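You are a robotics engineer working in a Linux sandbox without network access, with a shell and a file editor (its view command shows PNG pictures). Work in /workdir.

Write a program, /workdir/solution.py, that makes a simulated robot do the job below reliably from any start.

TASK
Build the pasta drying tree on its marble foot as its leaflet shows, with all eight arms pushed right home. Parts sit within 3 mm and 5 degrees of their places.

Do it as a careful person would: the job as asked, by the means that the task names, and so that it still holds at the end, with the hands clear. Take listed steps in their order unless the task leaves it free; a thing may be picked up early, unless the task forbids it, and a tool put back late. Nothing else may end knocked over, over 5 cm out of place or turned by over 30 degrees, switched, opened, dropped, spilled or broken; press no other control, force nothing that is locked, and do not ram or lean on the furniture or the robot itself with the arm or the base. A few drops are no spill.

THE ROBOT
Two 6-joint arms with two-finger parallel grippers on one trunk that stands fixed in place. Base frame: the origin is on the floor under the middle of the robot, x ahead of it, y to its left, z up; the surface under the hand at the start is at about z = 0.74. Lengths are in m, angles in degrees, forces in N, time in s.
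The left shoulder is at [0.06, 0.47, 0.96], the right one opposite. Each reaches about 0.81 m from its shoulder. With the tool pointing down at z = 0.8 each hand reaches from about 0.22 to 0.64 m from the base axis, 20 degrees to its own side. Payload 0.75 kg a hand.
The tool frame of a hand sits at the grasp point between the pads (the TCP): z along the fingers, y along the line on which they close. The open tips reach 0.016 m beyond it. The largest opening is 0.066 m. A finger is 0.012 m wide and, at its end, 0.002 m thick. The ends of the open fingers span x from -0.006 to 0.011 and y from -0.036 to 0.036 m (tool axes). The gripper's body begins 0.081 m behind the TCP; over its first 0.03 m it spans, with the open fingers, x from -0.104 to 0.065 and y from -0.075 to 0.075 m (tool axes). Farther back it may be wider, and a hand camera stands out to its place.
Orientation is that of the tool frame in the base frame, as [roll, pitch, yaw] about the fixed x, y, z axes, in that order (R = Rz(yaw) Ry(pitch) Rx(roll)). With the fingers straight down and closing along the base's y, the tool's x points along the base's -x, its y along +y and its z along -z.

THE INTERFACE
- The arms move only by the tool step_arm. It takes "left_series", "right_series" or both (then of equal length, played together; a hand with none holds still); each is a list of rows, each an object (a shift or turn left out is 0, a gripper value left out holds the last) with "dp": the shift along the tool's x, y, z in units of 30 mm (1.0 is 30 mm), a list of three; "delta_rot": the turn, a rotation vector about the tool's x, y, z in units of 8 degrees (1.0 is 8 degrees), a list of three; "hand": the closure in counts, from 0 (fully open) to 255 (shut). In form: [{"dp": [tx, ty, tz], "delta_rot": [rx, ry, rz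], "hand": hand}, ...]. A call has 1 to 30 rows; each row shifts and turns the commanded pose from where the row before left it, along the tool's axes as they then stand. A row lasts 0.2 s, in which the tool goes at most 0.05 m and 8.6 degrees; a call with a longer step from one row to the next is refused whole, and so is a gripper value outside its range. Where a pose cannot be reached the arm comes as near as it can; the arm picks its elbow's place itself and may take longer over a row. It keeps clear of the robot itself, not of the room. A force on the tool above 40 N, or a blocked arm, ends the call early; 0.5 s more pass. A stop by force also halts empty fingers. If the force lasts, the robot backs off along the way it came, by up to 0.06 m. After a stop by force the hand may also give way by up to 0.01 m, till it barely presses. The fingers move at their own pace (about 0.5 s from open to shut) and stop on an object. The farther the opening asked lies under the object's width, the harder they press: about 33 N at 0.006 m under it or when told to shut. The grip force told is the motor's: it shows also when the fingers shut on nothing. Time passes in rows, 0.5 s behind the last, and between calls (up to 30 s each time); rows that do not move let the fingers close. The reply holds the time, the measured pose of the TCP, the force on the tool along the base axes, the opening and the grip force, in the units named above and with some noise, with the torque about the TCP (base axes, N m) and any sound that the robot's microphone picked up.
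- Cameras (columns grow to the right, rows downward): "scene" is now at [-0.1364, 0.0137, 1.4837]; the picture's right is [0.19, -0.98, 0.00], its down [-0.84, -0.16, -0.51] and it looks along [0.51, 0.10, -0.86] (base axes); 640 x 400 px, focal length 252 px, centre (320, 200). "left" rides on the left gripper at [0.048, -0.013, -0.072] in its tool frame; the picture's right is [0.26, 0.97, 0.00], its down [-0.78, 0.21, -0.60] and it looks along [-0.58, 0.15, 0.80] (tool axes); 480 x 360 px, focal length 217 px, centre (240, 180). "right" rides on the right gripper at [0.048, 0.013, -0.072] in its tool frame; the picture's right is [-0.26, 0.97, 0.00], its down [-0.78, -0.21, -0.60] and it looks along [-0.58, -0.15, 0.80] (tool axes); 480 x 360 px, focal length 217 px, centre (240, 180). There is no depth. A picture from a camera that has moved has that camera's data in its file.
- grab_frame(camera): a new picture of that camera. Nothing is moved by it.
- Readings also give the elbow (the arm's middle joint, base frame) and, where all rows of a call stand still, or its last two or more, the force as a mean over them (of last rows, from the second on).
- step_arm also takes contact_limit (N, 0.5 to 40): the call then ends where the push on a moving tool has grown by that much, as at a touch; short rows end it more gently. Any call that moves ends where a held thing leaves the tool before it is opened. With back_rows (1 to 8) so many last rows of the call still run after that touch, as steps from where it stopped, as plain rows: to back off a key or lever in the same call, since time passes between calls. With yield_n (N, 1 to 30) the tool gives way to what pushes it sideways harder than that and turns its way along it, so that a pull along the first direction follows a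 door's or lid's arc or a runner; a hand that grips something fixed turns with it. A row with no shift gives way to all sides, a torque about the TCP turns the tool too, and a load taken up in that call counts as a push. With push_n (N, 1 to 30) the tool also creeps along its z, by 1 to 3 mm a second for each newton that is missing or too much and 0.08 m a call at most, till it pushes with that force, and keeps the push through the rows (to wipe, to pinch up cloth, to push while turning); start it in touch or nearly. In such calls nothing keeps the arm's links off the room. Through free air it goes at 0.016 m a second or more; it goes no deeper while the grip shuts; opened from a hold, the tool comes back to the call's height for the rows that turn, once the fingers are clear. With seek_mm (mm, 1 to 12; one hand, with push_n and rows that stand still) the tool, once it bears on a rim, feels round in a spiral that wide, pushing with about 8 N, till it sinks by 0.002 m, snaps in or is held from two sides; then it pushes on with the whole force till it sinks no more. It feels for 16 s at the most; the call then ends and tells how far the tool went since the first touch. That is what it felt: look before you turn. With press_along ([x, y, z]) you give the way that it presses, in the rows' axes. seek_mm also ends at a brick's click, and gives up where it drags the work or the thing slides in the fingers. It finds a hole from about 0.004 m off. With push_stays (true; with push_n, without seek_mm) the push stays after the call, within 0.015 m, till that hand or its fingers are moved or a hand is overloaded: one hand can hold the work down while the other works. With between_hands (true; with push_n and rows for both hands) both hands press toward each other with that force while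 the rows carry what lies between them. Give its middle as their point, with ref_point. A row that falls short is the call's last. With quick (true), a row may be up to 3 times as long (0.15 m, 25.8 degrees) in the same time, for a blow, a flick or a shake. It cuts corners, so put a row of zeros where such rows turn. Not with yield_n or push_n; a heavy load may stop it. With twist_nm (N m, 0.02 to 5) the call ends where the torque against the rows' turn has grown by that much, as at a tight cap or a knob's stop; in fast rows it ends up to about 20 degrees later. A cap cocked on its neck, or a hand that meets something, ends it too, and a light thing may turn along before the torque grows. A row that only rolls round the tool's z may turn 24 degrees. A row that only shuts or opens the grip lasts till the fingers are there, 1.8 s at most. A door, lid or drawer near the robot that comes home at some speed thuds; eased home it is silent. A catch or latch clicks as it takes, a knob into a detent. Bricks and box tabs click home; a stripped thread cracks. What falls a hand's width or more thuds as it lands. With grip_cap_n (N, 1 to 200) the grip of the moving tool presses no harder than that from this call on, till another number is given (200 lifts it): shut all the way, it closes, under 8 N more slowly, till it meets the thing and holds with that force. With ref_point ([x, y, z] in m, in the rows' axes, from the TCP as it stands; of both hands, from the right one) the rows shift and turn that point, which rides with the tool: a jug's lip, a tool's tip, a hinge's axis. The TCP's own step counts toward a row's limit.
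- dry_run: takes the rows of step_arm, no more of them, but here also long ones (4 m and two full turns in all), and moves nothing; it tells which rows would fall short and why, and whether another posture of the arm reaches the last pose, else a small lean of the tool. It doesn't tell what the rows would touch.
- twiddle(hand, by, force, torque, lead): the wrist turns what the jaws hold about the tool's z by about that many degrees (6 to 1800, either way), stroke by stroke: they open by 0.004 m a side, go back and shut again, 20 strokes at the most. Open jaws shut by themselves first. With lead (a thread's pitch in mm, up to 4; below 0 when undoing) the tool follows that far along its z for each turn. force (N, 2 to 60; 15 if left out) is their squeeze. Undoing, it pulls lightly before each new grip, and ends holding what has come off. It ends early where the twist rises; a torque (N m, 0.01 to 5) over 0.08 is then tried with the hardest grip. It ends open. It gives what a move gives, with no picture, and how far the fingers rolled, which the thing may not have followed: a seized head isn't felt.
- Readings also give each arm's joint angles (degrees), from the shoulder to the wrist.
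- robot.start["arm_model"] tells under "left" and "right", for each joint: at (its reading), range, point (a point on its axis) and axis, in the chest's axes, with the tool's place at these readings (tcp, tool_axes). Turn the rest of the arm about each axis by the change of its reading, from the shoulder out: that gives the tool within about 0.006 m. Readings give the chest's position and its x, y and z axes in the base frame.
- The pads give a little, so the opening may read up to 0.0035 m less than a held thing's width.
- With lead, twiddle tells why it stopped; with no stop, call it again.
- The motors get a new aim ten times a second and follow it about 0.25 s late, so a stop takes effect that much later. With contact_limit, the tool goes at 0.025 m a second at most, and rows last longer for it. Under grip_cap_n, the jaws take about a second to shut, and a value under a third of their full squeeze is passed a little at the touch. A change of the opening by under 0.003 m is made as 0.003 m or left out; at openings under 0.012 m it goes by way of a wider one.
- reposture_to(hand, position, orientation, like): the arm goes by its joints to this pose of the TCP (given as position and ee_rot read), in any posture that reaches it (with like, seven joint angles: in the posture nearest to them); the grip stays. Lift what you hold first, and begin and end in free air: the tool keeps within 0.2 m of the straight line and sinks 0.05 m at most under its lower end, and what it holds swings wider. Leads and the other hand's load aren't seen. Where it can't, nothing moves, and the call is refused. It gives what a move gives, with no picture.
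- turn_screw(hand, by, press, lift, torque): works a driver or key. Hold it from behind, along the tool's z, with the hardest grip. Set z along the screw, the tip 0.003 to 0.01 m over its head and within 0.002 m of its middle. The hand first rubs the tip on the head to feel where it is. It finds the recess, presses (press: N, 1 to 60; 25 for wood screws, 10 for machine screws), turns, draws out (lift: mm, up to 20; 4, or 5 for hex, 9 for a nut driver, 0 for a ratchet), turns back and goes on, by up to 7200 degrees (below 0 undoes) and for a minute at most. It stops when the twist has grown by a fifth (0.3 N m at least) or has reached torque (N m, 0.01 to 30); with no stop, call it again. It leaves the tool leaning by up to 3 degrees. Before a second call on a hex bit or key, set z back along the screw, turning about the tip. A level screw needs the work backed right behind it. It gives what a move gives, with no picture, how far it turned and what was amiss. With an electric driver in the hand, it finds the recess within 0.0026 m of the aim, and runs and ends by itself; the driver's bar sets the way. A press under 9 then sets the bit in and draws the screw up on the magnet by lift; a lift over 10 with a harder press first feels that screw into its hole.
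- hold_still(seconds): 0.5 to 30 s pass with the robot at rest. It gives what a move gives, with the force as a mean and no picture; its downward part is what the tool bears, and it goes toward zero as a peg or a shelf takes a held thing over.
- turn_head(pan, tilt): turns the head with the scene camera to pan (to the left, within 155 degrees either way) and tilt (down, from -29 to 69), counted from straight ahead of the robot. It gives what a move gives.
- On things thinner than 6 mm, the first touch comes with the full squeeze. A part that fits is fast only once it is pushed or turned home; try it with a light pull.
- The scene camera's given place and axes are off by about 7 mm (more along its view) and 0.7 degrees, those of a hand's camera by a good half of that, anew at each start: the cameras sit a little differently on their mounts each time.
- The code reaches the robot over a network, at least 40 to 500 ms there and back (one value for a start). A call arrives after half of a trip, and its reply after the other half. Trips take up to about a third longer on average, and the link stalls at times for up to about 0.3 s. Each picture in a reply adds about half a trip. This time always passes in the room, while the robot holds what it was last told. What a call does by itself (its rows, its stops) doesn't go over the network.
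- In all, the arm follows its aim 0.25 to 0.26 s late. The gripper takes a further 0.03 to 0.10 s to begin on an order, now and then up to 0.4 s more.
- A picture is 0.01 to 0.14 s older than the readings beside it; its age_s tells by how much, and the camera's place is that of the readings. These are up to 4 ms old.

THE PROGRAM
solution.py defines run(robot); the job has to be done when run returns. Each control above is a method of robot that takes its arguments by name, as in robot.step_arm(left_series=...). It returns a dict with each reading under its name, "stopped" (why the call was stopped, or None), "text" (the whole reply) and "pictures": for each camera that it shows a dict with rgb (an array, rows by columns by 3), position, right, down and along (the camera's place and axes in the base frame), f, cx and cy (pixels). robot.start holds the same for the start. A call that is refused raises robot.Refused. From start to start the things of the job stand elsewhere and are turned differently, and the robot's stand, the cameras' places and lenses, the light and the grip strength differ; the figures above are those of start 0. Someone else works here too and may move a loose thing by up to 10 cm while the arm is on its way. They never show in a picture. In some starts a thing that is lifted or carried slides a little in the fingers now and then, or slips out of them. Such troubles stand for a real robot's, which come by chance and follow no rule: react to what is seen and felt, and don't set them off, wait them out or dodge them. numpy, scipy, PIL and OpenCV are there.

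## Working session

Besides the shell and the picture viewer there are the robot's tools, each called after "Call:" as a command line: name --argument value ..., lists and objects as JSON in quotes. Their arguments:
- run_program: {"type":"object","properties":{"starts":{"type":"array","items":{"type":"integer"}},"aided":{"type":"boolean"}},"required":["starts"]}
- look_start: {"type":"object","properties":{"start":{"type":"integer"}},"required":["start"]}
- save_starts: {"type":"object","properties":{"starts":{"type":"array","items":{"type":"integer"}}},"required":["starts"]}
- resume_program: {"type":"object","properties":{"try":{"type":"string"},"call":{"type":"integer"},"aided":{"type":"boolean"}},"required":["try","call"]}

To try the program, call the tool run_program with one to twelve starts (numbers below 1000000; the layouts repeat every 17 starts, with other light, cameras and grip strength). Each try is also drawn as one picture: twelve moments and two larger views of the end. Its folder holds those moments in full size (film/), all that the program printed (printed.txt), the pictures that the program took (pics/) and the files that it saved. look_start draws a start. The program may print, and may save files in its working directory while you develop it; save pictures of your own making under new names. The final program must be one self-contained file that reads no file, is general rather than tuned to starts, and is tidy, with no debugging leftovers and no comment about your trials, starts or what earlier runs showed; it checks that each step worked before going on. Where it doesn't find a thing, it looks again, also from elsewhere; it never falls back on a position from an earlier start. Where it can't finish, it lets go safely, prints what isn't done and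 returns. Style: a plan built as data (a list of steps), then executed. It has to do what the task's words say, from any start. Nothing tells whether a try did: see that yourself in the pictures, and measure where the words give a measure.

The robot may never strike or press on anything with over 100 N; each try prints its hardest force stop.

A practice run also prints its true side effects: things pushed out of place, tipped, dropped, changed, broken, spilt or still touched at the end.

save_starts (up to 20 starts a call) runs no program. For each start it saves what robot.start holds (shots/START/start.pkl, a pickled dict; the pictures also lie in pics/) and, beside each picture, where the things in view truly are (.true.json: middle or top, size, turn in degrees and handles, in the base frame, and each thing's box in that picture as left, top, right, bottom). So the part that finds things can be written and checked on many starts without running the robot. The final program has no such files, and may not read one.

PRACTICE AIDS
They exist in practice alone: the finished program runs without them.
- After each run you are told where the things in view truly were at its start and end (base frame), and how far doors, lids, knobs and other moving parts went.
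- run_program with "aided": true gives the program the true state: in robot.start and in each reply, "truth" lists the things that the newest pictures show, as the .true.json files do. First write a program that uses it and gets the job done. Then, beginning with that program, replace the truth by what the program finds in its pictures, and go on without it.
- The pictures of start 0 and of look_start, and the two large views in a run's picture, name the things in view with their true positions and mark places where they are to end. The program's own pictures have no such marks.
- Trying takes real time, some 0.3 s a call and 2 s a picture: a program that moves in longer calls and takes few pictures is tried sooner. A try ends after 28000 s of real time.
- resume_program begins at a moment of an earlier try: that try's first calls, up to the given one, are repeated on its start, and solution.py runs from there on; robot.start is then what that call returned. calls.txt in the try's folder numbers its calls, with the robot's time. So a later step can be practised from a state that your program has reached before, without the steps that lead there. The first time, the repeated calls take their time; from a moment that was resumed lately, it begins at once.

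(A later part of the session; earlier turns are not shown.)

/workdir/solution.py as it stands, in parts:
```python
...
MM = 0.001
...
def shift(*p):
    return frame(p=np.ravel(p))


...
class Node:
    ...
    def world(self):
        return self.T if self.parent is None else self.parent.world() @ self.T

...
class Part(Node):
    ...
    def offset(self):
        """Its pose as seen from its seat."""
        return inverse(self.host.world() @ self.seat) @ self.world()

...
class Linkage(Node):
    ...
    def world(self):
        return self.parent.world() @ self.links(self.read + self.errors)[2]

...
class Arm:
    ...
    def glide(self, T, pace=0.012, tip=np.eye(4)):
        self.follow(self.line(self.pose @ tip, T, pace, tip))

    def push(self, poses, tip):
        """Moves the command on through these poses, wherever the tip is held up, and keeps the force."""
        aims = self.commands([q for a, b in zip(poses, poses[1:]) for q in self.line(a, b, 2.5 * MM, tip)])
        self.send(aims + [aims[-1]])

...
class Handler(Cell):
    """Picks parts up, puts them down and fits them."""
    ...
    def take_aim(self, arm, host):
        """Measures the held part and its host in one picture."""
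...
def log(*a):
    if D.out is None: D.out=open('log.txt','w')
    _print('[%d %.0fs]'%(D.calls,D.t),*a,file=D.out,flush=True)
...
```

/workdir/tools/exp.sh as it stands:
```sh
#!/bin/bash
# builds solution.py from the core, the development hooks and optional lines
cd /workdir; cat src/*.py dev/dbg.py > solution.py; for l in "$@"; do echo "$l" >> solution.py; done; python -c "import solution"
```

```bash
cd /workdir; cut -c1-220 runs/018_start2/log.txt | sed 's/  */ /g' | sed -n '176,400p'
```

```text
[336 698s] ## done: push arm 4 of 4 home in the dark hub
[338 705s] TURNED 2 2.6 F [ 9.2 -4.2 -0.1] [431.5 88.8 740. ]
[339 706s] TURNED -0 0.3 F [ 4.3 -1.8 -2. ] [431.5 88.8 740. ]
[343 711s] pic 32 left
[343 711s] track dark hub OK 0.89/217 [ 0.2 0.3 -0.6 0.4 -0.2 5.6]
[343 711s] track column OK 1.00/55 [ 0. 0.1 -0. 0.1 -0. 0.2]
[343 711s] truth foot [436, 86, 760] y-82 t0 | column [435, 87, 838] y98 t0 | dark hub [435, 86, 921] y-80 t0 | d22 | d21 | d21 | d23
[343 711s] ## done: square up the tree under the dark hub
[345 716s] pic 33 left
[345 716s] track spacer NO 0.00/167 0.00/168 [493.5 395. 740. ]
[345 716s] track foot OK 0.79/47 0.77/53 [-0.2 1.1 -2.9 0.5 0.1 -0. ]
[345 716s] track teal hub NO 0.00/296 0.00/295 [542.1 295. 740. ]
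[345 716s] track finial OK 0.55/55 0.73/55 [ 1.2 0.3 -0.6 -0.5 -0.4 -4.8]
[345 716s] track arm 1 OK 0.79/164 0.80/164 [ 0.8 0.1 -0.9 -0.7 -0.6 -0.2]
[345 716s] track arm 2 NO 0.34/164 0.73/153 [ 585.7 -177. 758.9]
[345 716s] track arm 3 OK 0.70/164 0.74/164 [ 0.1 0.1 -1.1 0.5 0.2 0. ]
[345 716s] track arm 6 OK 0.77/164 0.71/164 [ 0.7 -0.3 -1.3 1.3 0.4 0.4]
[345 716s] ident teal hub OK 0.91/251 [567.5 438. 740. ]
[345 716s] ## trouble (put the spacer on the dark hub): the spacer was not seen where it should be
[347 724s] pic 34 left
[347 724s] track teal hub OK 0.78/281 0.79/281 [ 1.7 0.4 0.7 0.1 -0.4 0. ]
[347 724s] track finial OK 0.63/79 0.77/78 [-0.1 -1.4 -0.1 0.4 -0. 6.7]
[347 724s] ident spacer OK 0.78/213 [484.5 481. 740. ]
[349 731s] pic 35 left
[349 731s] track spacer OK 0.91/167 [-1.5 0. -0.4 -0.1 0.2 0.1]
[350 734s] settle left 1 [-0.9 -0.9 2.7 0.3 -0.1 0.2]
[351 734s] pic 36 left
[351 734s] track spacer OK 0.79/166 0.81/166 [-0.3 -0.3 -0.1 -0. -0.1 0. ]
[354 739s] settle left 3 [-0.8 -0.4 -0.2 0.1 0.1 0.2]
[356 742s] GRASPED left spacer w 33.2 tilt 35 [-0.3 0.1 -1.1 0.1 -0.2 -0. ] q [ 17. 41. 94. -40. 64. 130.]
[359 751s] pic 37 left
[359 751s] track spacer OK 0.83/139 0.82/139 [ 0. -0.3 0.3 0.8 0.1 -0.2]
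[359 751s] track dark hub OK 0.84/178 [ 0.5 0.2 -0. 0.2 -0. -0.1]
[363 759s] settle left 4 [-0. 0.8 0.3 0.3 -0. 0.1]
[364 759s] pic 38 left
[364 759s] track spacer OK 0.82/139 0.83/139 [-0. 0.1 -0.1 0.2 0. -0. ]
[364 759s] track dark hub OK 0.85/171 [ 0.1 0. 0.2 -0.1 -0.1 0. ]
[367 764s] settle left 3 [-0.2 0.2 0.1 0.3 0.1 -0.1]
[368 766s] push left [-0.3 -0.3 -1.4 0.1 -0. -0.3] F [ 1.5 -0.3 6.8] other [0. 0. 0.] dq10 [0 2 0 0 0 3] [ 0 1 1 -1 -1 1] off [-0.3 -0.2 7.6]
[369 768s] push left [ 0.4 -1.5 2.7 -0.4 -0.2 0.2] F [-0.9 0.9 7.2] other [0. 0. 0.] dq10 [-1 -2 -1 -2 -2 -1] [ 1 1 1 -1 -1 1] off [ 0.1 -1.5 5.7]
[370 769s] push left [ 1.3 -2.9 8.9 -1. -0.5 0.3] F [ 1.5 -1.3 14.3] other [0. 0. 0.] dq10 [ 0 -6 -4 -6 0 -1] [ 1 1 1 -1 -1 1] off [ 0.8 -3.1 4.9]
[371 772s] rock left [ 1.1 -2.5 9.2 -1. -0.1 1. ] F [13.5 -8. 3.1] other [0. 0. 0.] dq10 [ -1 -7 -3 -2 -1 -11] [-1 -1 1 -1 -1 -1] off [ 0.6 -2.6 5.2]
[373 775s] ## trouble (put the spacer on the dark hub): the spacer does not go into its fit
[375 777s] pic 39 left
[375 777s] track spacer OK 0.46/138 0.76/139 [-0.5 1.1 -3.8 1.6 0.9 -0.1]
[375 777s] track dark hub OK 0.88/163 [ 0. -0.1 0. 0. 0.1 0.1]
[378 783s] settle left 3 [-0.6 0.7 -1.2 0.2 -0.1 -0. ]
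[379 783s] pic 40 left
[379 783s] track spacer OK 0.83/139 0.84/137 [-0.1 0.2 -0.2 0.5 0.1 -0.1]
[379 783s] track dark hub OK 0.81/150 [ 0.1 0.1 -0.1 0. -0. 0.2]
[380 786s] settle left 1 [ 0.4 -0.2 0.9 0.1 -0.3 -0.1]
[381 788s] push left [ 0.5 0. -0.9 0.1 -0.2 -0.2] F [ 1.6 -2. 4.9] other [0. 0. 0.] dq10 [ 0 1 0 0 -1 3] [ 1 1 1 -1 -1 1] off [-0.1 0.5 8.1]
[382 789s] push left [ 0.5 -0.7 -0.6 -0. -0.2 -0.3] F [2.1 0.6 5.9] other [0. 0. 0.] dq10 [ 0 2 -1 -1 0 5] [ 0 1 1 -1 -1 1] off [-0.2 -0.2 2.4]
[383 791s] push left [ 0.6 -2.6 5.1 -0.8 -0.3 0. ] F [ 2.9 -1.6 11.3] other [0. 0. 0.] dq10 [ 0 -3 -2 -8 -1 4] [ 0 1 1 -1 -1 1] off [-0.5 -2.2 1.1]
[384 794s] rock left [ 0.8 -1.6 5. -0.7 0.4 0.8] F [15.3 -8. 1.3] other [0. 0. 0.] dq10 [ 1 -3 -3 -4 1 -8] [-1 -1 1 -1 -1 -1] off [-0.1 -1.1 1. ]
[384 794s] PRESSED spacer [-0.1 -1.1 1. -0.7 0.5 0.8]
[388 799s] pic 41 left
[388 799s] track dark hub OK 0.87/154 [ 0.4 -0.3 0.1 -0.2 -0.1 0.1]
[388 799s] track spacer OK 0.75/167 0.74/167 [-0.2 0.1 1.3 -1.1 -0.1 1.2]
[388 799s] PROUD spacer 1.3 [-0.2 0.1 1.3 -1.1 0.1 1.2] foot [436, 86, 760] y-82 t0 | column [436, 87, 838] y99 t0 | dark hub [436, 86, 921] y-80 t0 | spacer [436, 86, 959] y-80 t0 | d23 | d22 | d21 | d23
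[388 799s] ## done: put the spacer on the dark hub
[390 805s] pic 42 left
[390 805s] track teal hub OK 0.84/268 [ 0.3 -0.2 -0.6 -0.1 -0. -0.1]
[390 805s] untwist teal hub 0.1 yaw -38.6
[391 808s] settle left 1 [-0.7 -0.6 1.4 -0.2 -0.3 0. ]
[392 808s] pic 43 left
[392 808s] track teal hub OK 0.83/266 [-0.2 -0.2 -0. 0.1 0.1 -0. ]
[392 808s] untwist teal hub 0.1 yaw -38.6
[394 811s] settle left 2 [-0.6 -0.2 0.8 -0.1 0. -0.3]
[396 815s] GRASPED left teal hub w 55.7 tilt 35 [-0.1 0.1 -0.4 0.1 0.1 -0.1] q [ 11. 49. 78. -44. 63. 113.]
[400 827s] pic 44 left
[400 827s] track teal hub OK 0.76/219 0.77/218 [ 0.8 -0.2 -3.3 -0.9 -2. -0. ]
[400 827s] track spacer OK 0.87/156 [ 0.7 -0.4 -0.4 0.8 0.3 -0.3]
[403 833s] settle left 3 [ 0. -0.6 -1.6 0.2 0.3 -0.1]
[404 833s] pic 45 left
[404 833s] track teal hub OK 0.79/218 0.77/218 [-0.2 0.1 -0.2 0.1 0.3 -0.1]
[404 833s] track spacer OK 0.90/118 [-0.1 0.3 -0.1 0.3 0.3 -0. ]
[405 836s] settle left 1 [ 0.1 0.5 -0.5 -0. 0. 0.2]
[406 837s] push left [-0. 0.2 -3.7 0.3 0.4 0.5] F [ 1.4 -1.7 4.4] other [0. 0. 0.] dq10 [-1 4 -1 2 2 -6] [-1 1 1 1 -1 -1] off [0. 0.2 5.3]
[407 839s] push left [ 0.5 0.5 -2.6 0.2 0.3 0.4] F [ 1.1 -1.3 5.8] other [0. 0. 0.] dq10 [ 0 3 -1 2 1 -5] [ 1 1 1 1 -1 -1] off [0.6 0.4 0.4]
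[408 841s] push left [ 2.8 -1.4 4.2 -0.2 -0.8 0.1] F [0.2 1.3 9.2] other [0. 0. 0.] dq10 [-1 0 -6 7 -1 -3] [-1 1 1 1 -1 -1] off [ 2.5 -2. 0.2]
[409 844s] rock left [ 0.7 -0.3 4.4 -0.3 -0.4 0.2] F [ 12.4 -12.8 4.1] other [0. 0. 0.] dq10 [-1 -3 -2 3 1 -4] [-1 -1 1 1 -1 -1] off [ 0.5 -0.5 0.5]
[409 844s] PRESSED teal hub [ 0.5 -0.5 0.5 -0.3 -0.3 0.2]
[413 848s] pic 46 left
[413 848s] track spacer OK 0.92/65 [-0. -0.1 -0. 0. 0. 0. ]
[413 848s] track teal hub OK 0.86/267 [ 1.1 -0.5 -0.2 -0.2 -1.1 -0. ]
[413 848s] PROUD teal hub -0.1 [ 1. -0.6 -0.1 -0.4 -1.1 -0. ] foot [436, 86, 760] y-82 t0 | column [436, 87, 838] y98 t0 | dark hub [436, 86, 921] y-81 t0 | spacer [436, 87, 959] y-79 t0 | teal hub [436, 87, 997] y101
[413 848s] ## done: put the teal hub on the spacer
[415 851s] pic 47 left
[415 851s] track teal hub OK 0.80/267 [ 0. -0.5 0.3 -0.1 0.1 -0.2]
[415 851s] track spacer OK 0.96/72 [-0. -0.2 0. -0. 0. -0. ]
[415 851s] truth foot [436, 86, 760] y-82 t0 | column [436, 87, 838] y98 t0 | dark hub [436, 86, 921] y-81 t0 | spacer [436, 87, 959] y-79 t0 | teal hub [436, 87, 997] y101 t0 | d23 | d22 | d21 | d22
[417 855s] settle left 2 [ 0.3 0.6 0.8 -0. -0.1 0.1]
[419 859s] GRASPED left teal hub w 55.7 tilt 41 [ 0.1 -0. -0.4 -0. -0.1 0. ] q [-48. 11. 96. 13. 35. -28.]
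[420 864s] TURNED -59 -57.4 F [0.6 0.3 0.4] [432.7 89.3 740.1]
[421 865s] TURNED 2 2.9 F [ 4.5 -3.2 0.2] [432.7 89.3 740.1]
[423 871s] pic 48 right
[423 871s] track arm 6 OK 0.78/164 0.91/164 [-1.5 -0.4 5.5 -1.9 1.2 -0.6]
[424 873s] settle right 1 [-1.3 -1.5 1. -0.4 0. -0.5]
[425 873s] pic 49 right
[425 873s] track arm 6 OK 0.87/164 [-0.1 -0.5 -0.4 0.2 0.8 -0.2]
[426 876s] settle right 1 [-0.5 -0.5 0.9 -0.3 -0.2 -0.3]
[428 879s] GRASPED right arm 6 w 8.8 tilt 34 [0.7 0. 1.1 0. 0.1 0. ] q [ 25. 38. 99. 55. 32. -90.]
[431 888s] pic 50 right
[431 888s] track arm 6 OK 0.89/72 0.91/70 [ 2.5 2.5 -1.3 1.9 -2. 0.3]
[431 888s] track teal hub OK 1.00/28 [-0.3 1.1 0.9 0.2 -0.1 -0. ]
[431 888s] track foot OK 1.00/26 [-0.5 -0.1 -0.2 -0.1 0. -0.1]
[432 891s] settle right 1 [-0.8 -0.1 -2.5 -0.5 0.1 0.4]
[433 891s] pic 51 left
[433 891s] track teal hub OK 0.80/220 0.81/220 [ 0.4 0.5 0.6 0.4 -0.3 1.9]
[433 891s] track arm 6 OK 0.75/20 0.75/20 [-0.1 -0.2 -0.7 -0.4 0.3 -0.1]
[434 894s] settle right 1 [-0.8 -0.1 1.6 0. -0.1 0.1]
[435 894s] pic 52 right
[435 894s] track arm 6 OK 0.89/93 0.89/93 [ 0.5 0.4 -0.1 0.3 -0.3 -0. ]
[435 894s] track teal hub OK 0.91/46 [-0.3 0.8 0.1 0. 0. 0.2]
[435 894s] track foot OK 1.00/25 [-0.4 -0.1 -0.1 -0. 0. 0.2]
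[437 898s] settle right 2 [ 0.7 -0.3 -0.4 0. -0.1 -0. ]
[438 900s] push right [ 0.3 0.6 0.2 0.1 -0. 0.1] F [-10.4 -16. -4.6] other [0.3 0.2 0. ] dq10 [ 0 1 -1 1 -1 -1] [-1 1 -1 1 1 -1] off [-0.1 -0.4 15.7]
[439 901s] push right [ 0.2 0.9 0.3 0.1 -0. 0.1] F [-11.3 -16.4 -4.9] other [ 0. -0.1 0.1] dq10 [ 0 1 -2 1 -1 -1] [-1 1 -1 1 1 -1] off [-0.1 -0.5 9.5]
[440 903s] push right [-0.4 -0.3 -0.1 -0.1 0.2 -0.1] F [-13.8 -20.5 -5.1] other [1.9 2.1 0.3] dq10 [ 0 0 -1 1 3 0] [-1 1 -1 1 1 -1] off [ 0.2 -0.9 -0.3]
[441 906s] rock right [-0.6 0. -0.6 -0. 0.1 -0.1] F [ -4.3 -5.1 -10.4] other [0.1 0.2 0. ] dq10 [1 0 0 0 0 1] [-1 -1 -1 1 1 -1] off [ 0.8 -1.1 -0.2]
[441 906s] PRESSED arm 6 [ 0.8 -1.1 -0.2 0.4 -0.2 -0. ]
[445 911s] pic 53 right
[445 911s] track teal hub OK 0.97/107 [ 0.1 0. -0.2 0. -0.2 0.1]
[445 911s] track arm 6 OK 0.94/143 [-2.3 -0.4 4.2 1.8 -1.4 -0.7]
[445 911s] PROUD arm 6 2.1 [-4.1 -1.4 1.6 0.7 2.3 -0.1] foot [438, 87, 760] y-123 t0 | column [438, 87, 839] y55 t0 | dark hub [438, 88, 922] y-128 t0 | spacer [438, 88, 961] y-131 t0 | teal hub [438, 88, 999] y48 t
[445 911s] ## trouble (push arm 1 of 4 home in the teal hub): the arm 6 is not quite home
[447 914s] pic 54 right
[447 914s] track arm 6 OK 0.96/143 [-0.4 0.1 0.3 0.1 0. 0.1]
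[447 914s] track teal hub OK 0.94/110 [ 0.2 0.2 0.1 0. -0.2 0. ]
[447 914s] truth foot [438, 87, 760] y-123 t0 | column [438, 87, 839] y55 t0 | dark hub [438, 88, 922] y-128 t0 | spacer [438, 88, 961] y-131 t0 | teal hub [438, 88, 999] y48 t0 | d21 | d21 | d22 | d22 | d22
[448 916s] settle right 1 [ 1.3 0.1 -0.3 -0.2 -0.1 0. ]
[449 916s] pic 55 right
[449 916s] track arm 6 OK 0.95/139 [ 0.1 0.5 -0.5 0.3 -0.1 0.1]
[449 916s] track teal hub OK 0.96/85 [ 0.2 0.1 -0. -0. -0.1 -0. ]
[449 916s] truth foot [438, 87, 760] y-123 t0 | column [438, 87, 839] y55 t0 | dark hub [438, 88, 922] y-128 t0 | spacer [438, 88, 961] y-131 t0 | teal hub [438, 88, 999] y48 t0 | d21 | d22 | d22 | d22 | d22
[450 918s] settle right 1 [ 0.4 -0.2 -0.2 -0.2 -0.1 -0.1]
[452 922s] GRASPED right arm 6 w 8.8 tilt 38 [-0. -0. 0.5 -0. -0.1 -0. ] q [ 60. 19. 82. -11. 42. 21.]
[453 924s] push right [-0.8 -0.7 3.6 0.3 -0.1 -0.3] F [-13.3 -21.2 -0.5] other [2.9 3.2 0.2] dq10 [ 2 -4 2 -3 0 7] [-1 1 -1 1 1 -1] off [-3.3 -1.5 1.4]
[454 927s] rock right [-1.2 -0.7 2.8 0.1 0.1 -0.1] F [-4.4 -5.2 -8.3] other [-0.3 -0.2 -0.2] dq10 [ 1 -4 0 1 3 0] [-1 -1 -1 1 1 -1] off [-3.3 -1.1 1.4]
[454 927s] PRESSED arm 6 [-3.3 -1.1 1.4 0.5 -0.2 -0.1]
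[458 932s] pic 56 right
[458 932s] track teal hub OK 0.95/107 [ 0. -0.1 -0.4 -0.1 -0. -0. ]
[458 932s] track arm 6 OK 0.95/143 [-2.6 -0.6 4.9 1.4 -1.1 -0.7]
[458 932s] PROUD arm 6 2.0 [-4.8 -1.5 2. 0.7 1.9 -0.1] foot [438, 87, 760] y-123 t0 | column [438, 87, 839] y55 t0 | dark hub [438, 88, 922] y-128 t0 | spacer [438, 88, 961] y-131 t0 | teal hub [438, 88, 999] y48 t
[458 932s] ## trouble (push arm 1 of 4 home in the teal hub): the arm 6 is not quite home
[463 947s] ## not done: push arm 1 of 4 home in the teal hub
[463 947s] ## calls 463 pics 56 cpu 21
```

View /workdir/runs/018_start2/fit053.jpg

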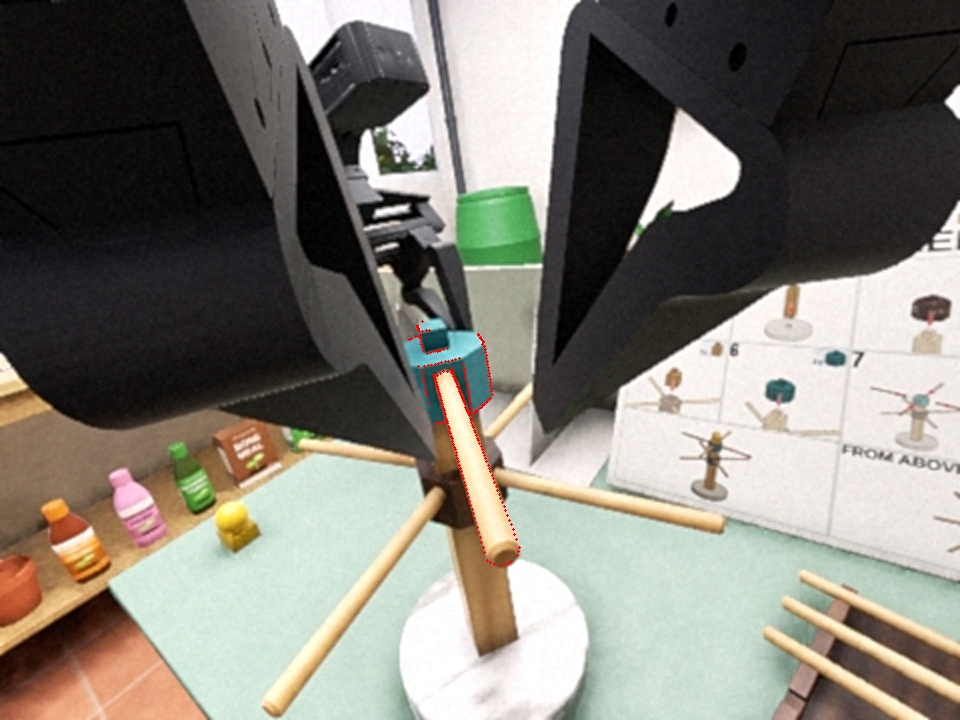

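```bash
cd /workdir; ls runs/018_start2/state*; cat > dev/e9.py <<'E'

def mapping(self, arm, aside=None):
    part=arm.load
    def tip(): return (part.offset()@part.end)[:3,3]/MM+[0,0,75-22]
    pts=[(0,0),(1,0),(-1,0),(0,1),(0,-1),(2,0),(-2,0),(0,2),(0,-2),(1.2,1.2),(-1.2,1.2),(1.2,-1.2),(-1.2,-1.2),(-3,0),(3,0),(0,3),(0,-3),(-2.2,2.2),(-2.2,-2.2),(0,0),(-4,0),(-1,0)]
    for k,(x,y) in enumerate(pts):
        def goal(o): return part.host.world()@part.seat@shift(x*MM,y*MM,part.depth+o*MM)@part.end
        arm.glide(goal(5),0.004,part.tip)
        if k%4==0: self.take_aim(arm,part.host)
        arm.glide(goal(1.2),0.004,part.tip); a=tip()
        arm.push([part.world()@part.end,part.world()@part.end@shift(0,0,-5.2*MM)],part.tip); b=tip()
        log('PECK',(x,y),'before',a,'after',b,'IN' if b[2]<-2.3 else '')
        arm.glide(part.world()@shift(0,0,(3-b[2])*MM),0.004,part.T)
    raise RuntimeError('end')
Handler.press=mapping
E
tools/exp.sh "MAXFAIL=2" "D.resume='/workdir/runs/018_start2/state0319.pkl'"; cat dev/e9.py >> solution.py; head -5 runs/018_start2/calls.txt | cut -c1-150; grep -n "^ *31[5-9]\|^ *15[0-3]" runs/018_start2/calls.txt | cut -c1-150; tail -2 runs/018_start2/calls.txt | cut -c1-150
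```

```text
runs/018_start2/state0167.pkl
runs/018_start2/state0204.pkl
runs/018_start2/state0243.pkl
runs/018_start2/state0283.pkl
runs/018_start2/state0319.pkl
runs/018_start2/state0336.pkl
runs/018_start2/state0343.pkl
runs/018_start2/state0345.pkl
runs/018_start2/state0373.pkl
runs/018_start2/state0388.pkl
runs/018_start2/state0413.pkl
runs/018_start2/state0445.pkl
1 1.3 s reposture_to
2 1.5 s grab_frame
3 3.5 s reposture_to
4 5.0 s reposture_to
5 5.2 s grab_frame
150:150 314.6 s step_arm
151:151 314.8 s grab_frame
152:152 316.7 s step_arm
153:153 318.9 s step_arm
315:315 663.6 s step_arm
316:316 665.4 s step_arm
317:317 668.4 s step_arm
318:318 669.3 s step_arm
319:319 671.2 s step_arm
462 941.9 s step_arm
463 946.9 s step_arm
```

```bash
cd /workdir; ls; ls src dev tools runs; wc -l src/*.py; cat tools/exp.sh
```

```text
dev
pics
runs
shots
solution.py
src
start0
tools
dev:
__pycache__
common.py
data.py
dbg.py
dims.py
drv.py
e1.py
e2.py
e3.py
e4.py
e5.py
e6.py
e7.py
e8.py
e9.py
fake.py
kin.py
load.py
models.py
vis.py

runs:
002_start7
003_start0
004_start0
005_start1
005_start2
005_start3
005_start6
006_start0
006_start7
007_start2
008_start2
009_start2
010_start2
011_start2
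012_start2
013_start2
014_start10
014_start9
015_start2
016_start2
017_start2
018_start2

src:
10_geometry.py
20_shapes.py
30_view.py
40_belief.py
45_sight.py
50_arm.py
55_space.py
60_cell.py
70_hands.py
75_build.py
80_plan.py

tools:
crop.py
ed.py
exp.sh
mont.py
  127 src/10_geometry.py
  156 src/20_shapes.py
  141 src/30_view.py
  220 src/40_belief.py
  238 src/45_sight.py
  166 src/50_arm.py
   91 src/55_space.py
  169 src/60_cell.py
  171 src/70_hands.py
  283 src/75_build.py
   55 src/80_plan.py
 1817 total
#!/bin/bash
# builds solution.py from the core, the development hooks and optional lines
cd /workdir; cat src/*.py dev/dbg.py > solution.py; for l in "$@"; do echo "$l" >> solution.py; done; python -c "import solution"
```

```bash
cd /workdir; cat src/00* src/10_geometry.py src/20_shapes.py src/30_view.py 2>/dev/null
```

```text
from collections import Counter, namedtuple
from itertools import combinations, product

import cv2
import numpy as np
from scipy.sparse.csgraph import dijkstra
from scipy.spatial import ConvexHull

MM = 0.001
DEG = np.pi / 180
TABLE = 0.74
UP = np.array([0.0, 0.0, 1.0])


class Trouble(Exception):
    """A step did not work out."""


# ---------------------------------------------------------------- geometry

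def unit(v):
    return v / (np.linalg.norm(v, axis=-1, keepdims=True) + 1e-15)


def spin(vector):
    """Rotation matrix of a rotation vector."""
    return cv2.Rodrigues(np.asarray(vector, float))[0]


def spin_of(R):
    """Rotation vector of a rotation matrix."""
    half = np.array([R[2, 1] - R[1, 2], R[0, 2] - R[2, 0], R[1, 0] - R[0, 1]]) / 2
    return half if np.trace(R) > 2.9999 else cv2.Rodrigues(np.ascontiguousarray(R))[0].ravel()


def about_x(degrees):
    return spin([degrees * DEG, 0, 0])


def about_y(degrees):
    return spin([0, degrees * DEG, 0])


def about_z(degrees):
    return spin([0, 0, degrees * DEG])


def frame(R=np.eye(3), p=(0, 0, 0)):
    T = np.eye(4)
    T[:3, :3], T[:3, 3] = R, p
    return T


def shift(*p):
    return frame(p=np.ravel(p))


def inverse(T):
    return frame(T[:3, :3].T, -T[:3, :3].T @ T[:3, 3])


def carry(T, points):
    return np.asarray(points) @ T[:3, :3].T + T[:3, 3]


def nudge(T, twist):
    """T shifted, and turned about its own origin, along its parent's axes."""
    return frame(spin(twist[3:]) @ T[:3, :3], T[:3, 3] + twist[:3])


def gap(A, B):
    """The twist that nudges B into A."""
    return np.r_[A[:3, 3] - B[:3, 3], spin_of(A[:3, :3] @ B[:3, :3].T)]


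def spatial(R, origin):
    """Maps a twist about origin, in the axes R, to one about the world's origin."""
    return np.block([[R, np.cross(origin, R.T).T], [np.zeros((3, 3)), R]])


def spread(mm, degrees):
    """Covariance of a pose with these deviations in place and turn."""
    return np.diag(np.r_[np.ones(3) * mm * MM, np.ones(3) * degrees * DEG] ** 2)


def ramp(x, zero, one):
    return np.clip((x - zero) / (one - zero), 0, 1)


def heading(v):
    return np.arctan2(v[1], v[0]) / DEG


def level(degrees):
    return np.array([np.cos(degrees * DEG), np.sin(degrees * DEG), 0])


def wrap(degrees, period=360):
    return (degrees + period / 2) % period - period / 2


def slope_of(T):
    """The angle between a frame's z axis and its parent's."""
    return np.arccos(np.clip(T[2, 2], -1, 1)) / DEG


def pointing(p, azimuth, tilt):
    """Tool pose at p whose fingers close level and lean from straight down toward azimuth."""
    return frame(about_z(azimuth) @ about_y(-tilt) @ np.diag([-1.0, 1, -1]), p)


def from_segment(points, a, b):
    """Distance of points from the line segment between a and b."""
    along = np.clip((points - a) @ (b - a) / max((b - a) @ (b - a), 1e-12), 0, 1)
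    return np.linalg.norm(points - a - np.multiply.outer(along, b - a), axis=-1)


def cuboid(*spans):
    return np.array(list(product(*spans))) * MM


def skin(hulls, pitch=7 * MM):
    """Points along the edges of convex hulls."""
    points = [np.linspace(hull[a], hull[b], int(np.linalg.norm(hull[a] - hull[b]) / pitch) + 2) for hull in hulls
              for a, b in {pair for face in ConvexHull(hull).simplices for pair in combinations(sorted(face), 2)}]
    points = np.vstack([*hulls, *points])
    return points[np.unique(np.round(points / pitch), axis=0, return_index=True)[1]]


# ------------------------------------------------------------------ shapes

class Shape:
    """Convex solids about a z axis, with points along their edges."""

    def __init__(self, height, radius):
        self.height, self.radius = height * MM, radius * MM
        self.rows, self.solids, self.hulls, self.ball = [], [], [], None

    def edge(self, a, b, face1, face2, soft=False, pitch=2 * MM, margin=MM):
        """A soft edge shows only where it is part of the outline."""
        length = np.linalg.norm(b - a)
        count = max(1, round((length - 2 * margin) / pitch))
        for k in range(count):
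            t = (margin + (length - 2 * margin) * (k + 0.5) / count) / length
            self.rows.append(np.r_[a + (b - a) * t, (b - a) / length, face1, face2, soft])

    def solid(self, normals, corners):
        self.solids.append((normals, (corners @ normals.T).max(0)))
        self.hulls.append(corners)

    def prism(self, sides, profile, soft=(), pitch=2 * MM):
        """profile lists (radius, z) in mm from the bottom up; many sides make it round."""
        profile = np.array(profile) * MM
        angle = 2 * np.pi * np.arange(sides) / sides
        corner = np.c_[np.cos(angle + np.pi / sides), np.sin(angle + np.pi / sides)]
        corner /= np.cos(np.pi / sides) if sides <= 8 else 1
        rings = [np.c_[r * corner, np.full(sides, z)] for r, z in profile]
        walls = [unit(np.c_[dz * np.cos(angle), dz * np.sin(angle), np.full(sides, -dr)])
                 for dr, dz in np.diff(profile, axis=0)]
        faces = [np.tile(-UP, (sides, 1)), *walls, np.tile(UP, (sides, 1))]
        for j, ring in enumerate(rings):
            for i in range(sides):
                self.edge(ring[i - 1], ring[i], faces[j][i], faces[j + 1][i], j in soft, pitch,
                          MM if sides <= 8 else 0)
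                if j < len(walls) and profile[j + 1, 1] - profile[j, 1] > 3 * MM:
                    self.edge(ring[i], rings[j + 1][i], walls[j][i], walls[j][(i + 1) % sides],
                              sides > 8, pitch)
        self.solid(np.vstack([*walls, UP, -UP]), np.vstack(rings))
        return self

    def tenon(self):
        z = self.height / MM
        return self.prism(4, [(8, z), (8, z + 13.5), (6.5, z + 15)], soft=(2,))

    def holes(self, first):
        for out in (level(first + 90 * k) for k in range(4)):
            side = np.cross(UP, out)
            for a in np.arange(16) * np.pi / 8:
                point = out * self.radius + UP * HOLE_Z + HOLE_R * (np.cos(a) * side + np.sin(a) * UP)
                self.rows.append(np.r_[point, np.cos(a) * UP - np.sin(a) * side, out, out, False])
        return self

    def sphere(self, z, radius):
        self.ball = (UP * z, radius)
        k = np.arange(60) + 0.5
        rise, angle = 1 - k / 30, np.pi * (1 + 5 ** 0.5) * k
        normals = np.c_[np.sqrt(1 - rise ** 2)[:, None] * np.c_[np.cos(angle), np.sin(angle)], rise]
        self.solid(normals, UP * z + normals * radius * 0.97)
        return self

    def hides(self, eye, points, grow=0.0):
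        """Which points lie behind this shape as seen from eye."""
        rays, hidden = points - eye, np.zeros(len(points), bool)
        for normals, offsets in self.solids:
            rate = rays @ normals.T
            t = (offsets + grow - normals @ eye) / np.where(abs(rate) < 1e-12, 1e-12, rate)
            enter = np.where(rate < 0, t, 0).max(1).clip(0)
            leave = np.where(rate >= 0, t, 1).min(1).clip(None, 1)
            hidden |= (leave - enter) * np.linalg.norm(rays, axis=1) > 1.2 * MM
        return hidden

    def filling(self, grow):
        """Points spread over the shape's main body, grown or shrunk by this much."""
        corners = np.vstack(self.hulls if self.ball else self.hulls[:1])
        heights = np.linspace(corners[:, 2].min() - grow, corners[:, 2].max() + grow, 5 + int(self.height / 0.015))
        return np.array([level(45 * k) * (self.radius + grow) + UP * z for z in heights for k in range(8)])

    def outline(self, eye):
        """The edge points that show from eye, and the edges' directions."""
        rows = self.rows = np.asarray(self.rows)
        sight = unit(eye - rows[:, :3])
        a, b = (sight * rows[:, 6:9]).sum(1), (sight * rows[:, 9:12]).sum(1)
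        rows = rows[np.where(rows[:, 12] > 0, a * b < 0, np.maximum(a, b) > 0.04), :6]
        if self.ball:
            centre, radius = self.ball
            toward, ratio = unit(eye - centre), radius / np.linalg.norm(eye - centre)
            u = unit(np.cross(toward, [0.01, 0, 1]))
            angle = np.arange(48)[:, None] * np.pi / 24
            out = np.cos(angle) * u + np.sin(angle) * np.cross(toward, u)
            rim = centre + radius * (toward * ratio + out * np.sqrt(1 - ratio ** 2))
            rows = np.vstack([rows, np.c_[rim, np.cross(toward, out)]])
        rows = rows[~self.hides(eye, rows[:, :3], -0.1 * MM)] if self.solids else rows
        return rows[:, :3], rows[:, 3:]


def block(sides, radius, height):
    return Shape(height, radius).prism(sides, [(radius, 0), (radius, height)])


HOLE_Z, HOLE_R, HOLE_DEPTH = 25 * MM, 5.6 * MM, 22 * MM
HALF_ARM = 75 * MM
TENON = 15 * MM
PLAY = 2.0  # degrees that a part can turn either way on its tenon

# rests: the tilts at which it can lie on a table; twists: the turns after which it looks much the same;
# grip: the height and the width at which it is gripped; first_hole: a hub's holes, in degrees from its tenon's faces
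Kind = namedtuple("Kind", "shape colour rests twists grip first_hole", defaults=(None,))
KINDS = {
    "foot": Kind(Shape(26, 75).prism(64, [(75, 3), (75, 24), (73, 26)], (1, 2), 5 * MM).tenon(), "white", [0],
                 range(-40, 50, 8), (41, 16)),
    "column": Kind(block(4, 17, 130).tenon(), "wood", [0, 90], (), (65, 34)),
    "dark hub": Kind(block(8, 28, 36).tenon().holes(45), "brown", [0, 90, 145, 180], (0, 45), (24, 56), 45),
    "spacer": Kind(block(4, 17, 40).tenon(), "wood", [0, 90, 180], (), (25, 34)),
    "teal hub": Kind(block(8, 28, 36).tenon().holes(0), "teal", [0, 90, 145, 180], (0, 45), (24, 56), 0),
    "finial": Kind(block(4, 17, 18).sphere(35 * MM, 18 * MM), "yellow", [0, 88], (), (16, 34)),
    "arm": Kind(Shape(150, 5).prism(20, [(3.5, -75), (5, -73.5), (5, 73.5), (3.5, 75)], (0, 1, 2, 3)),
                "wood", [90], (), (0, 10)),
}
RACK_HEIGHT = 21 * MM
RACK_BLOCKS = [cuboid((-50, 50), (-135, 135), (-50, 6)), cuboid((-50, -41), (-135, 135), (-50, 21)),
               cuboid((41, 50), (-135, 135), (-50, 21))]
LYING = frame(about_y(90))
PAD = shift(-2 * MM, 0, 10 * MM)  # the middle of the finger pads, in the tool frame
APPROACH, LIFT = 75 * MM, 30 * MM  # the straight ways in to a grasp and up from it

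# A finger in the tool frame (mm, y outward from its pad): its hulls, and the edges that its camera sees.
FINGER_HULLS = [
    np.array([[-3.3, 0, 17], [5, 0, 17], [6, 2.3, 17], [-3.3, 2.3, 17], [-26.5, 6.5, -49], [-26, 28, -49],
              [17.5, 6.2, -39.5], [17, 24.7, -34.7]]) * MM,
    np.array([[x, y, z] for x, z in ((-27, -49), (-27, -70), (18, -39), (24, -43), (27.5, -49), (27, -70))
              for y in (2.5 - z / 10, 31)]) * MM]
FINGER_EDGES = np.array([
    [[6.37, 2.32, 17.16], [17.01, 24.63, -34.67]], [[-3.08, 0.13, 16.7], [-26.54, 6.56, -49.13]],
    [[-3.08, 0.13, 16.7], [4.4, 0.08, 16.57]], [[0.22, 2.12, -0.85], [-19.35, 7.42, -55.51]],
    [[0.22, 2.12, -0.85], [9.1, 5.94, -42.89]]]) * MM


def both_fingers(points, width):
    return [(points + [0, width / 2, 0]) * [1, sign, 1] for sign in (1, -1)]


def finger_shape(width, edges=FINGER_EDGES):
    shape = Shape(0, 30)
    for a, b in np.concatenate(both_fingers(edges, width)):
        shape.edge(a, b, [1, 0, 0], [0, 0, -1], pitch=2.5 * MM, margin=2.5 * MM)
    return shape


def hand_hulls(width):
    finger = [np.vstack([FINGER_HULLS[0], cuboid((-6, 11), (0, 2), (16,))]), FINGER_HULLS[1]]
    return [side for hull in finger for side in both_fingers(hull, width)] + [
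        cuboid((-24, 24), (-75, 75), (-97, -66)), cuboid((24, 66), (-26, 26), (-95, -66)),
        cuboid((-106, -20), (-24, 24), (-135, -95)), cuboid((-35, 35), (-35, 35), (-235, -95))]


# ---------------------------------------------------------------- pictures

class Fit(namedtuple("Fit", "T share count information pull", defaults=(0.0, 0, None, None))):
    """A pose laid over a picture: of count visible edge points, this share was found in place."""

    @property
    def merit(self):
        return self.count * (self.share - 0.4)


class View:
    """A picture, with the means to lay shapes over its edges. Poses are in the camera's frame."""

    def __init__(self, picture, camera):
        self.rgb, self.f, self.camera = picture["rgb"], picture["f"], camera
        self.centre = np.array([picture["cx"], picture["cy"]]) - 0.5
        self.tones = cv2.GaussianBlur(np.log(self.rgb.astype(np.float32) + 40) * 100, (0, 0), 0.7)
        self.free = np.ones(self.rgb.shape[:2], bool)
        self.slopes = self.colours = None

    def pixels(self, points):
        return points[..., :2] / np.maximum(points[..., 2:], 5 * MM) * self.f + self.centre

    def sample(self, image, pixels):
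        """Values of image at pixels; 0 outside the picture."""
        at = np.round(pixels).astype(int)
        inside = ((at >= 3) & (at < np.array(self.free.shape[::-1]) - 3)).all(-1)
        return np.where(inside, image[at[..., 1] * inside, at[..., 0] * inside], 0)

    def on_plane(self, image, points):
        """Values of image at points given in the room."""
        return self.sample(image * self.free, self.pixels(carry(inverse(self.camera.world()), points)))

    def colour(self, name, table_points):
        """How much each pixel looks like this colour, judged against the table top's own."""
        if self.colours is None:
            logs = np.log(cv2.GaussianBlur(self.rgb.astype(np.float32), (0, 0), 0.7) + 10)
            tints = logs[..., 0] - logs[..., 1], logs[..., 2] - logs[..., 1], logs[..., 1]
            seen = np.array([self.on_plane(tint, table_points) for tint in tints]).T
            seen = seen[(seen[:, 2] > 4.5) & (seen[:, 0] > -0.4)]
            if len(seen) > len(self.camera.tints):
                self.camera.tints = seen
            seen = self.camera.tints
            if len(seen) < 20:
                return np.zeros(self.free.shape)
            mint = np.median(seen[abs(seen[:, 0] - np.percentile(seen[:, 0], 20)) < 0.04], axis=0)
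            red, blue, light = (tint - own for tint, own in zip(tints, mint))
            warm, yellow = ramp(red, 0.08, 0.16), -blue / np.maximum(red, 0.05)
            self.colours = {
                "table": ramp(np.maximum(abs(red), abs(blue)), 0.09, 0.05) * ramp(light, -1.1, -0.8),
                "white": ramp(abs(red - 0.14), 0.11, 0.07) * ramp(blue, -0.05, 0) * ramp(light, -0.7, -0.4),
                "wood": warm * ramp(abs(yellow - 1.15), 0.95, 0.65) * ramp(light, -1.3, -0.9),
                "yellow": ramp(yellow, 1.7, 2.2) * ramp(blue, -0.2, -0.35),
                "brown": warm * ramp(light, -0.15, -0.3) * np.maximum(ramp(yellow, 0.65, 0.4), ramp(light, -0.9, -1.2)),
                "teal": ramp(red, -0.12, -0.22)}
        return self.colours[name]

    def cover(self, hulls, grow=0):
        """The part of the picture that these convex hulls fill."""
        mask = np.zeros(self.free.shape, np.uint8)
        for hull in hulls:
            if hull[:, 2].max() > 0.01:
                cv2.fillConvexPoly(mask, cv2.convexHull(np.round(self.pixels(hull)).astype(np.int32)), 1)
        return cv2.dilate(mask, cv2.getStructuringElement(cv2.MORPH_ELLIPSE, (2 * grow + 1,) * 2)) > 0

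    def edges(self, shape, T, others=()):
        """The shape's visible edge points, their pixels and the edges' normals in the picture."""
        points, along = shape.outline(inverse(T)[:3, 3])
        points, along = carry(T, points), along @ T[:3, :3].T
        shown = (points[:, 2] > 0.02) & (self.sample(self.free, self.pixels(points)) > 0)
        for other, there in others:
            back = inverse(there)
            shown[shown] = ~other.hides(back[:3, 3], carry(back, points[shown]), 0.8 * MM)
        points, along = points[shown], along[shown]
        pixels = self.pixels(points)
        tangent = unit(self.pixels(points + 1e-4 * along) - pixels)
        return points, pixels, np.c_[-tangent[:, 1], tangent[:, 0]]

    def match(self, pixels, normals, reach):
        """Offset and strength of the likeliest edge within reach of each pixel."""
        steps = np.arange(-reach - 1.5, reach + 1.51, 0.5)
        line = pixels[:, None] + steps[:, None] * normals[:, None]
        profile = 0
        for aside in (-1, 0, 1):
            at = (line + aside * normals[:, None, ::-1] * [1, -1]).astype(np.float32)
            profile += cv2.remap(self.tones, at, None, cv2.INTER_CUBIC, borderMode=cv2.BORDER_REPLICATE) / 3
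        slope = np.linalg.norm(profile[:, 2:] - profile[:, :-2], axis=2)
        before, here, after = slope[:, :-2], slope[:, 1:-1], slope[:, 2:]
        offset = steps[2:-2] + 0.25 * np.clip((before - after) / np.minimum(before - 2 * here + after, -1e-6), -1, 1)
        strength = np.where((here >= before) & (here > after), here, 0)
        best = np.arange(len(pixels)), (np.sqrt(strength) * np.exp(-0.8 * (offset / reach) ** 2)).argmax(1)
        return offset[best], strength[best]

    def fit(self, shape, T, expected, doubt, others=(), reaches=(5, 4, 3, 2.5, 2, 2)):
        """Refines T against the edges, given the pose expected with the covariance doubt."""
        prior = np.linalg.inv(doubt)
        for reach in reaches:
            points, pixels, normals = self.edges(shape, T, others)
            if len(points) < 12:
                return Fit(T)
            offset, strength = self.match(pixels, normals, reach)
            depth = points[:, 2:]
            rate = self.f * np.c_[normals / depth, -(normals * points[:, :2]).sum(1, keepdims=True) / depth ** 2]
            J = np.c_[rate, np.cross(points - T[:3, 3], rate)]
            trust = np.clip(strength / 12, 0, 1) * (strength > 2) / (0.3 * reach) ** 2
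            step, pull = np.zeros(6), prior @ gap(expected, T)
            for width in (0.5, 0.5, 0.25, 0.25, 0.25):
                weight = trust / (1 + ((offset - J @ step) / (width * reach)) ** 2) ** 2
                information = J.T @ (J * weight[:, None])
                step = np.linalg.solve(information + prior, J.T @ (weight * offset) + pull)
            T = nudge(T, step)
        rest = offset - J @ step
        share = np.mean((abs(rest) < 0.8) & (strength > 3))
        return Fit(T, share, len(points), information, J.T @ (weight * rest))

    def search(self, shape, poses, span, others=()):
        """Slides each pose up to span pixels over the picture; returns them best first."""
        if self.slopes is None:
            soft = cv2.GaussianBlur(self.tones, (0, 0), 0.8)
            dx, dy = cv2.Sobel(soft, -1, 1, 0) / 8, cv2.Sobel(soft, -1, 0, 1) / 8
            maps = []
            for c, s, _ in (level(22.5 * k).astype(np.float32) for k in range(8)):
                across = (np.linalg.norm(dx * c + dy * s, axis=2) - np.linalg.norm(dy * c - dx * s, axis=2)).clip(0)
                across = np.where(self.free, across / (across + 5), 0.15).astype(np.float32)
                maps.append(cv2.GaussianBlur(cv2.dilate(across, np.ones((3, 3))), (0, 0), 1))
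            self.slopes = np.pad(maps, ((0, 0), (60, 60), (60, 60)))
        span, found = int(min(span, 60)), []
        for T in poses:
            points, pixels, normals = self.edges(shape, T, others)
            if len(points) < 12:
                continue
            kinds = np.round(np.arctan2(normals[:, 1], normals[:, 0]) * 8 / np.pi).astype(int) % 8
            score = sum(self.slopes[kind, y - span:y + span + 1, x - span:x + span + 1]
                        for kind, (x, y) in zip(kinds, np.round(pixels).astype(int) + 60)) / (len(points) + 15)
            down, right = np.array(np.unravel_index(score.argmax(), score.shape)) - span
            ray = points.mean(0) / points[:, 2].mean()
            swing = np.cross(unit(ray), unit(ray + np.array([right, down, 0]) / self.f))
            found.append((score.max(), frame(spin(swing)) @ T))
        return [T for _, T in sorted(found, key=lambda entry: -entry[0])]
```

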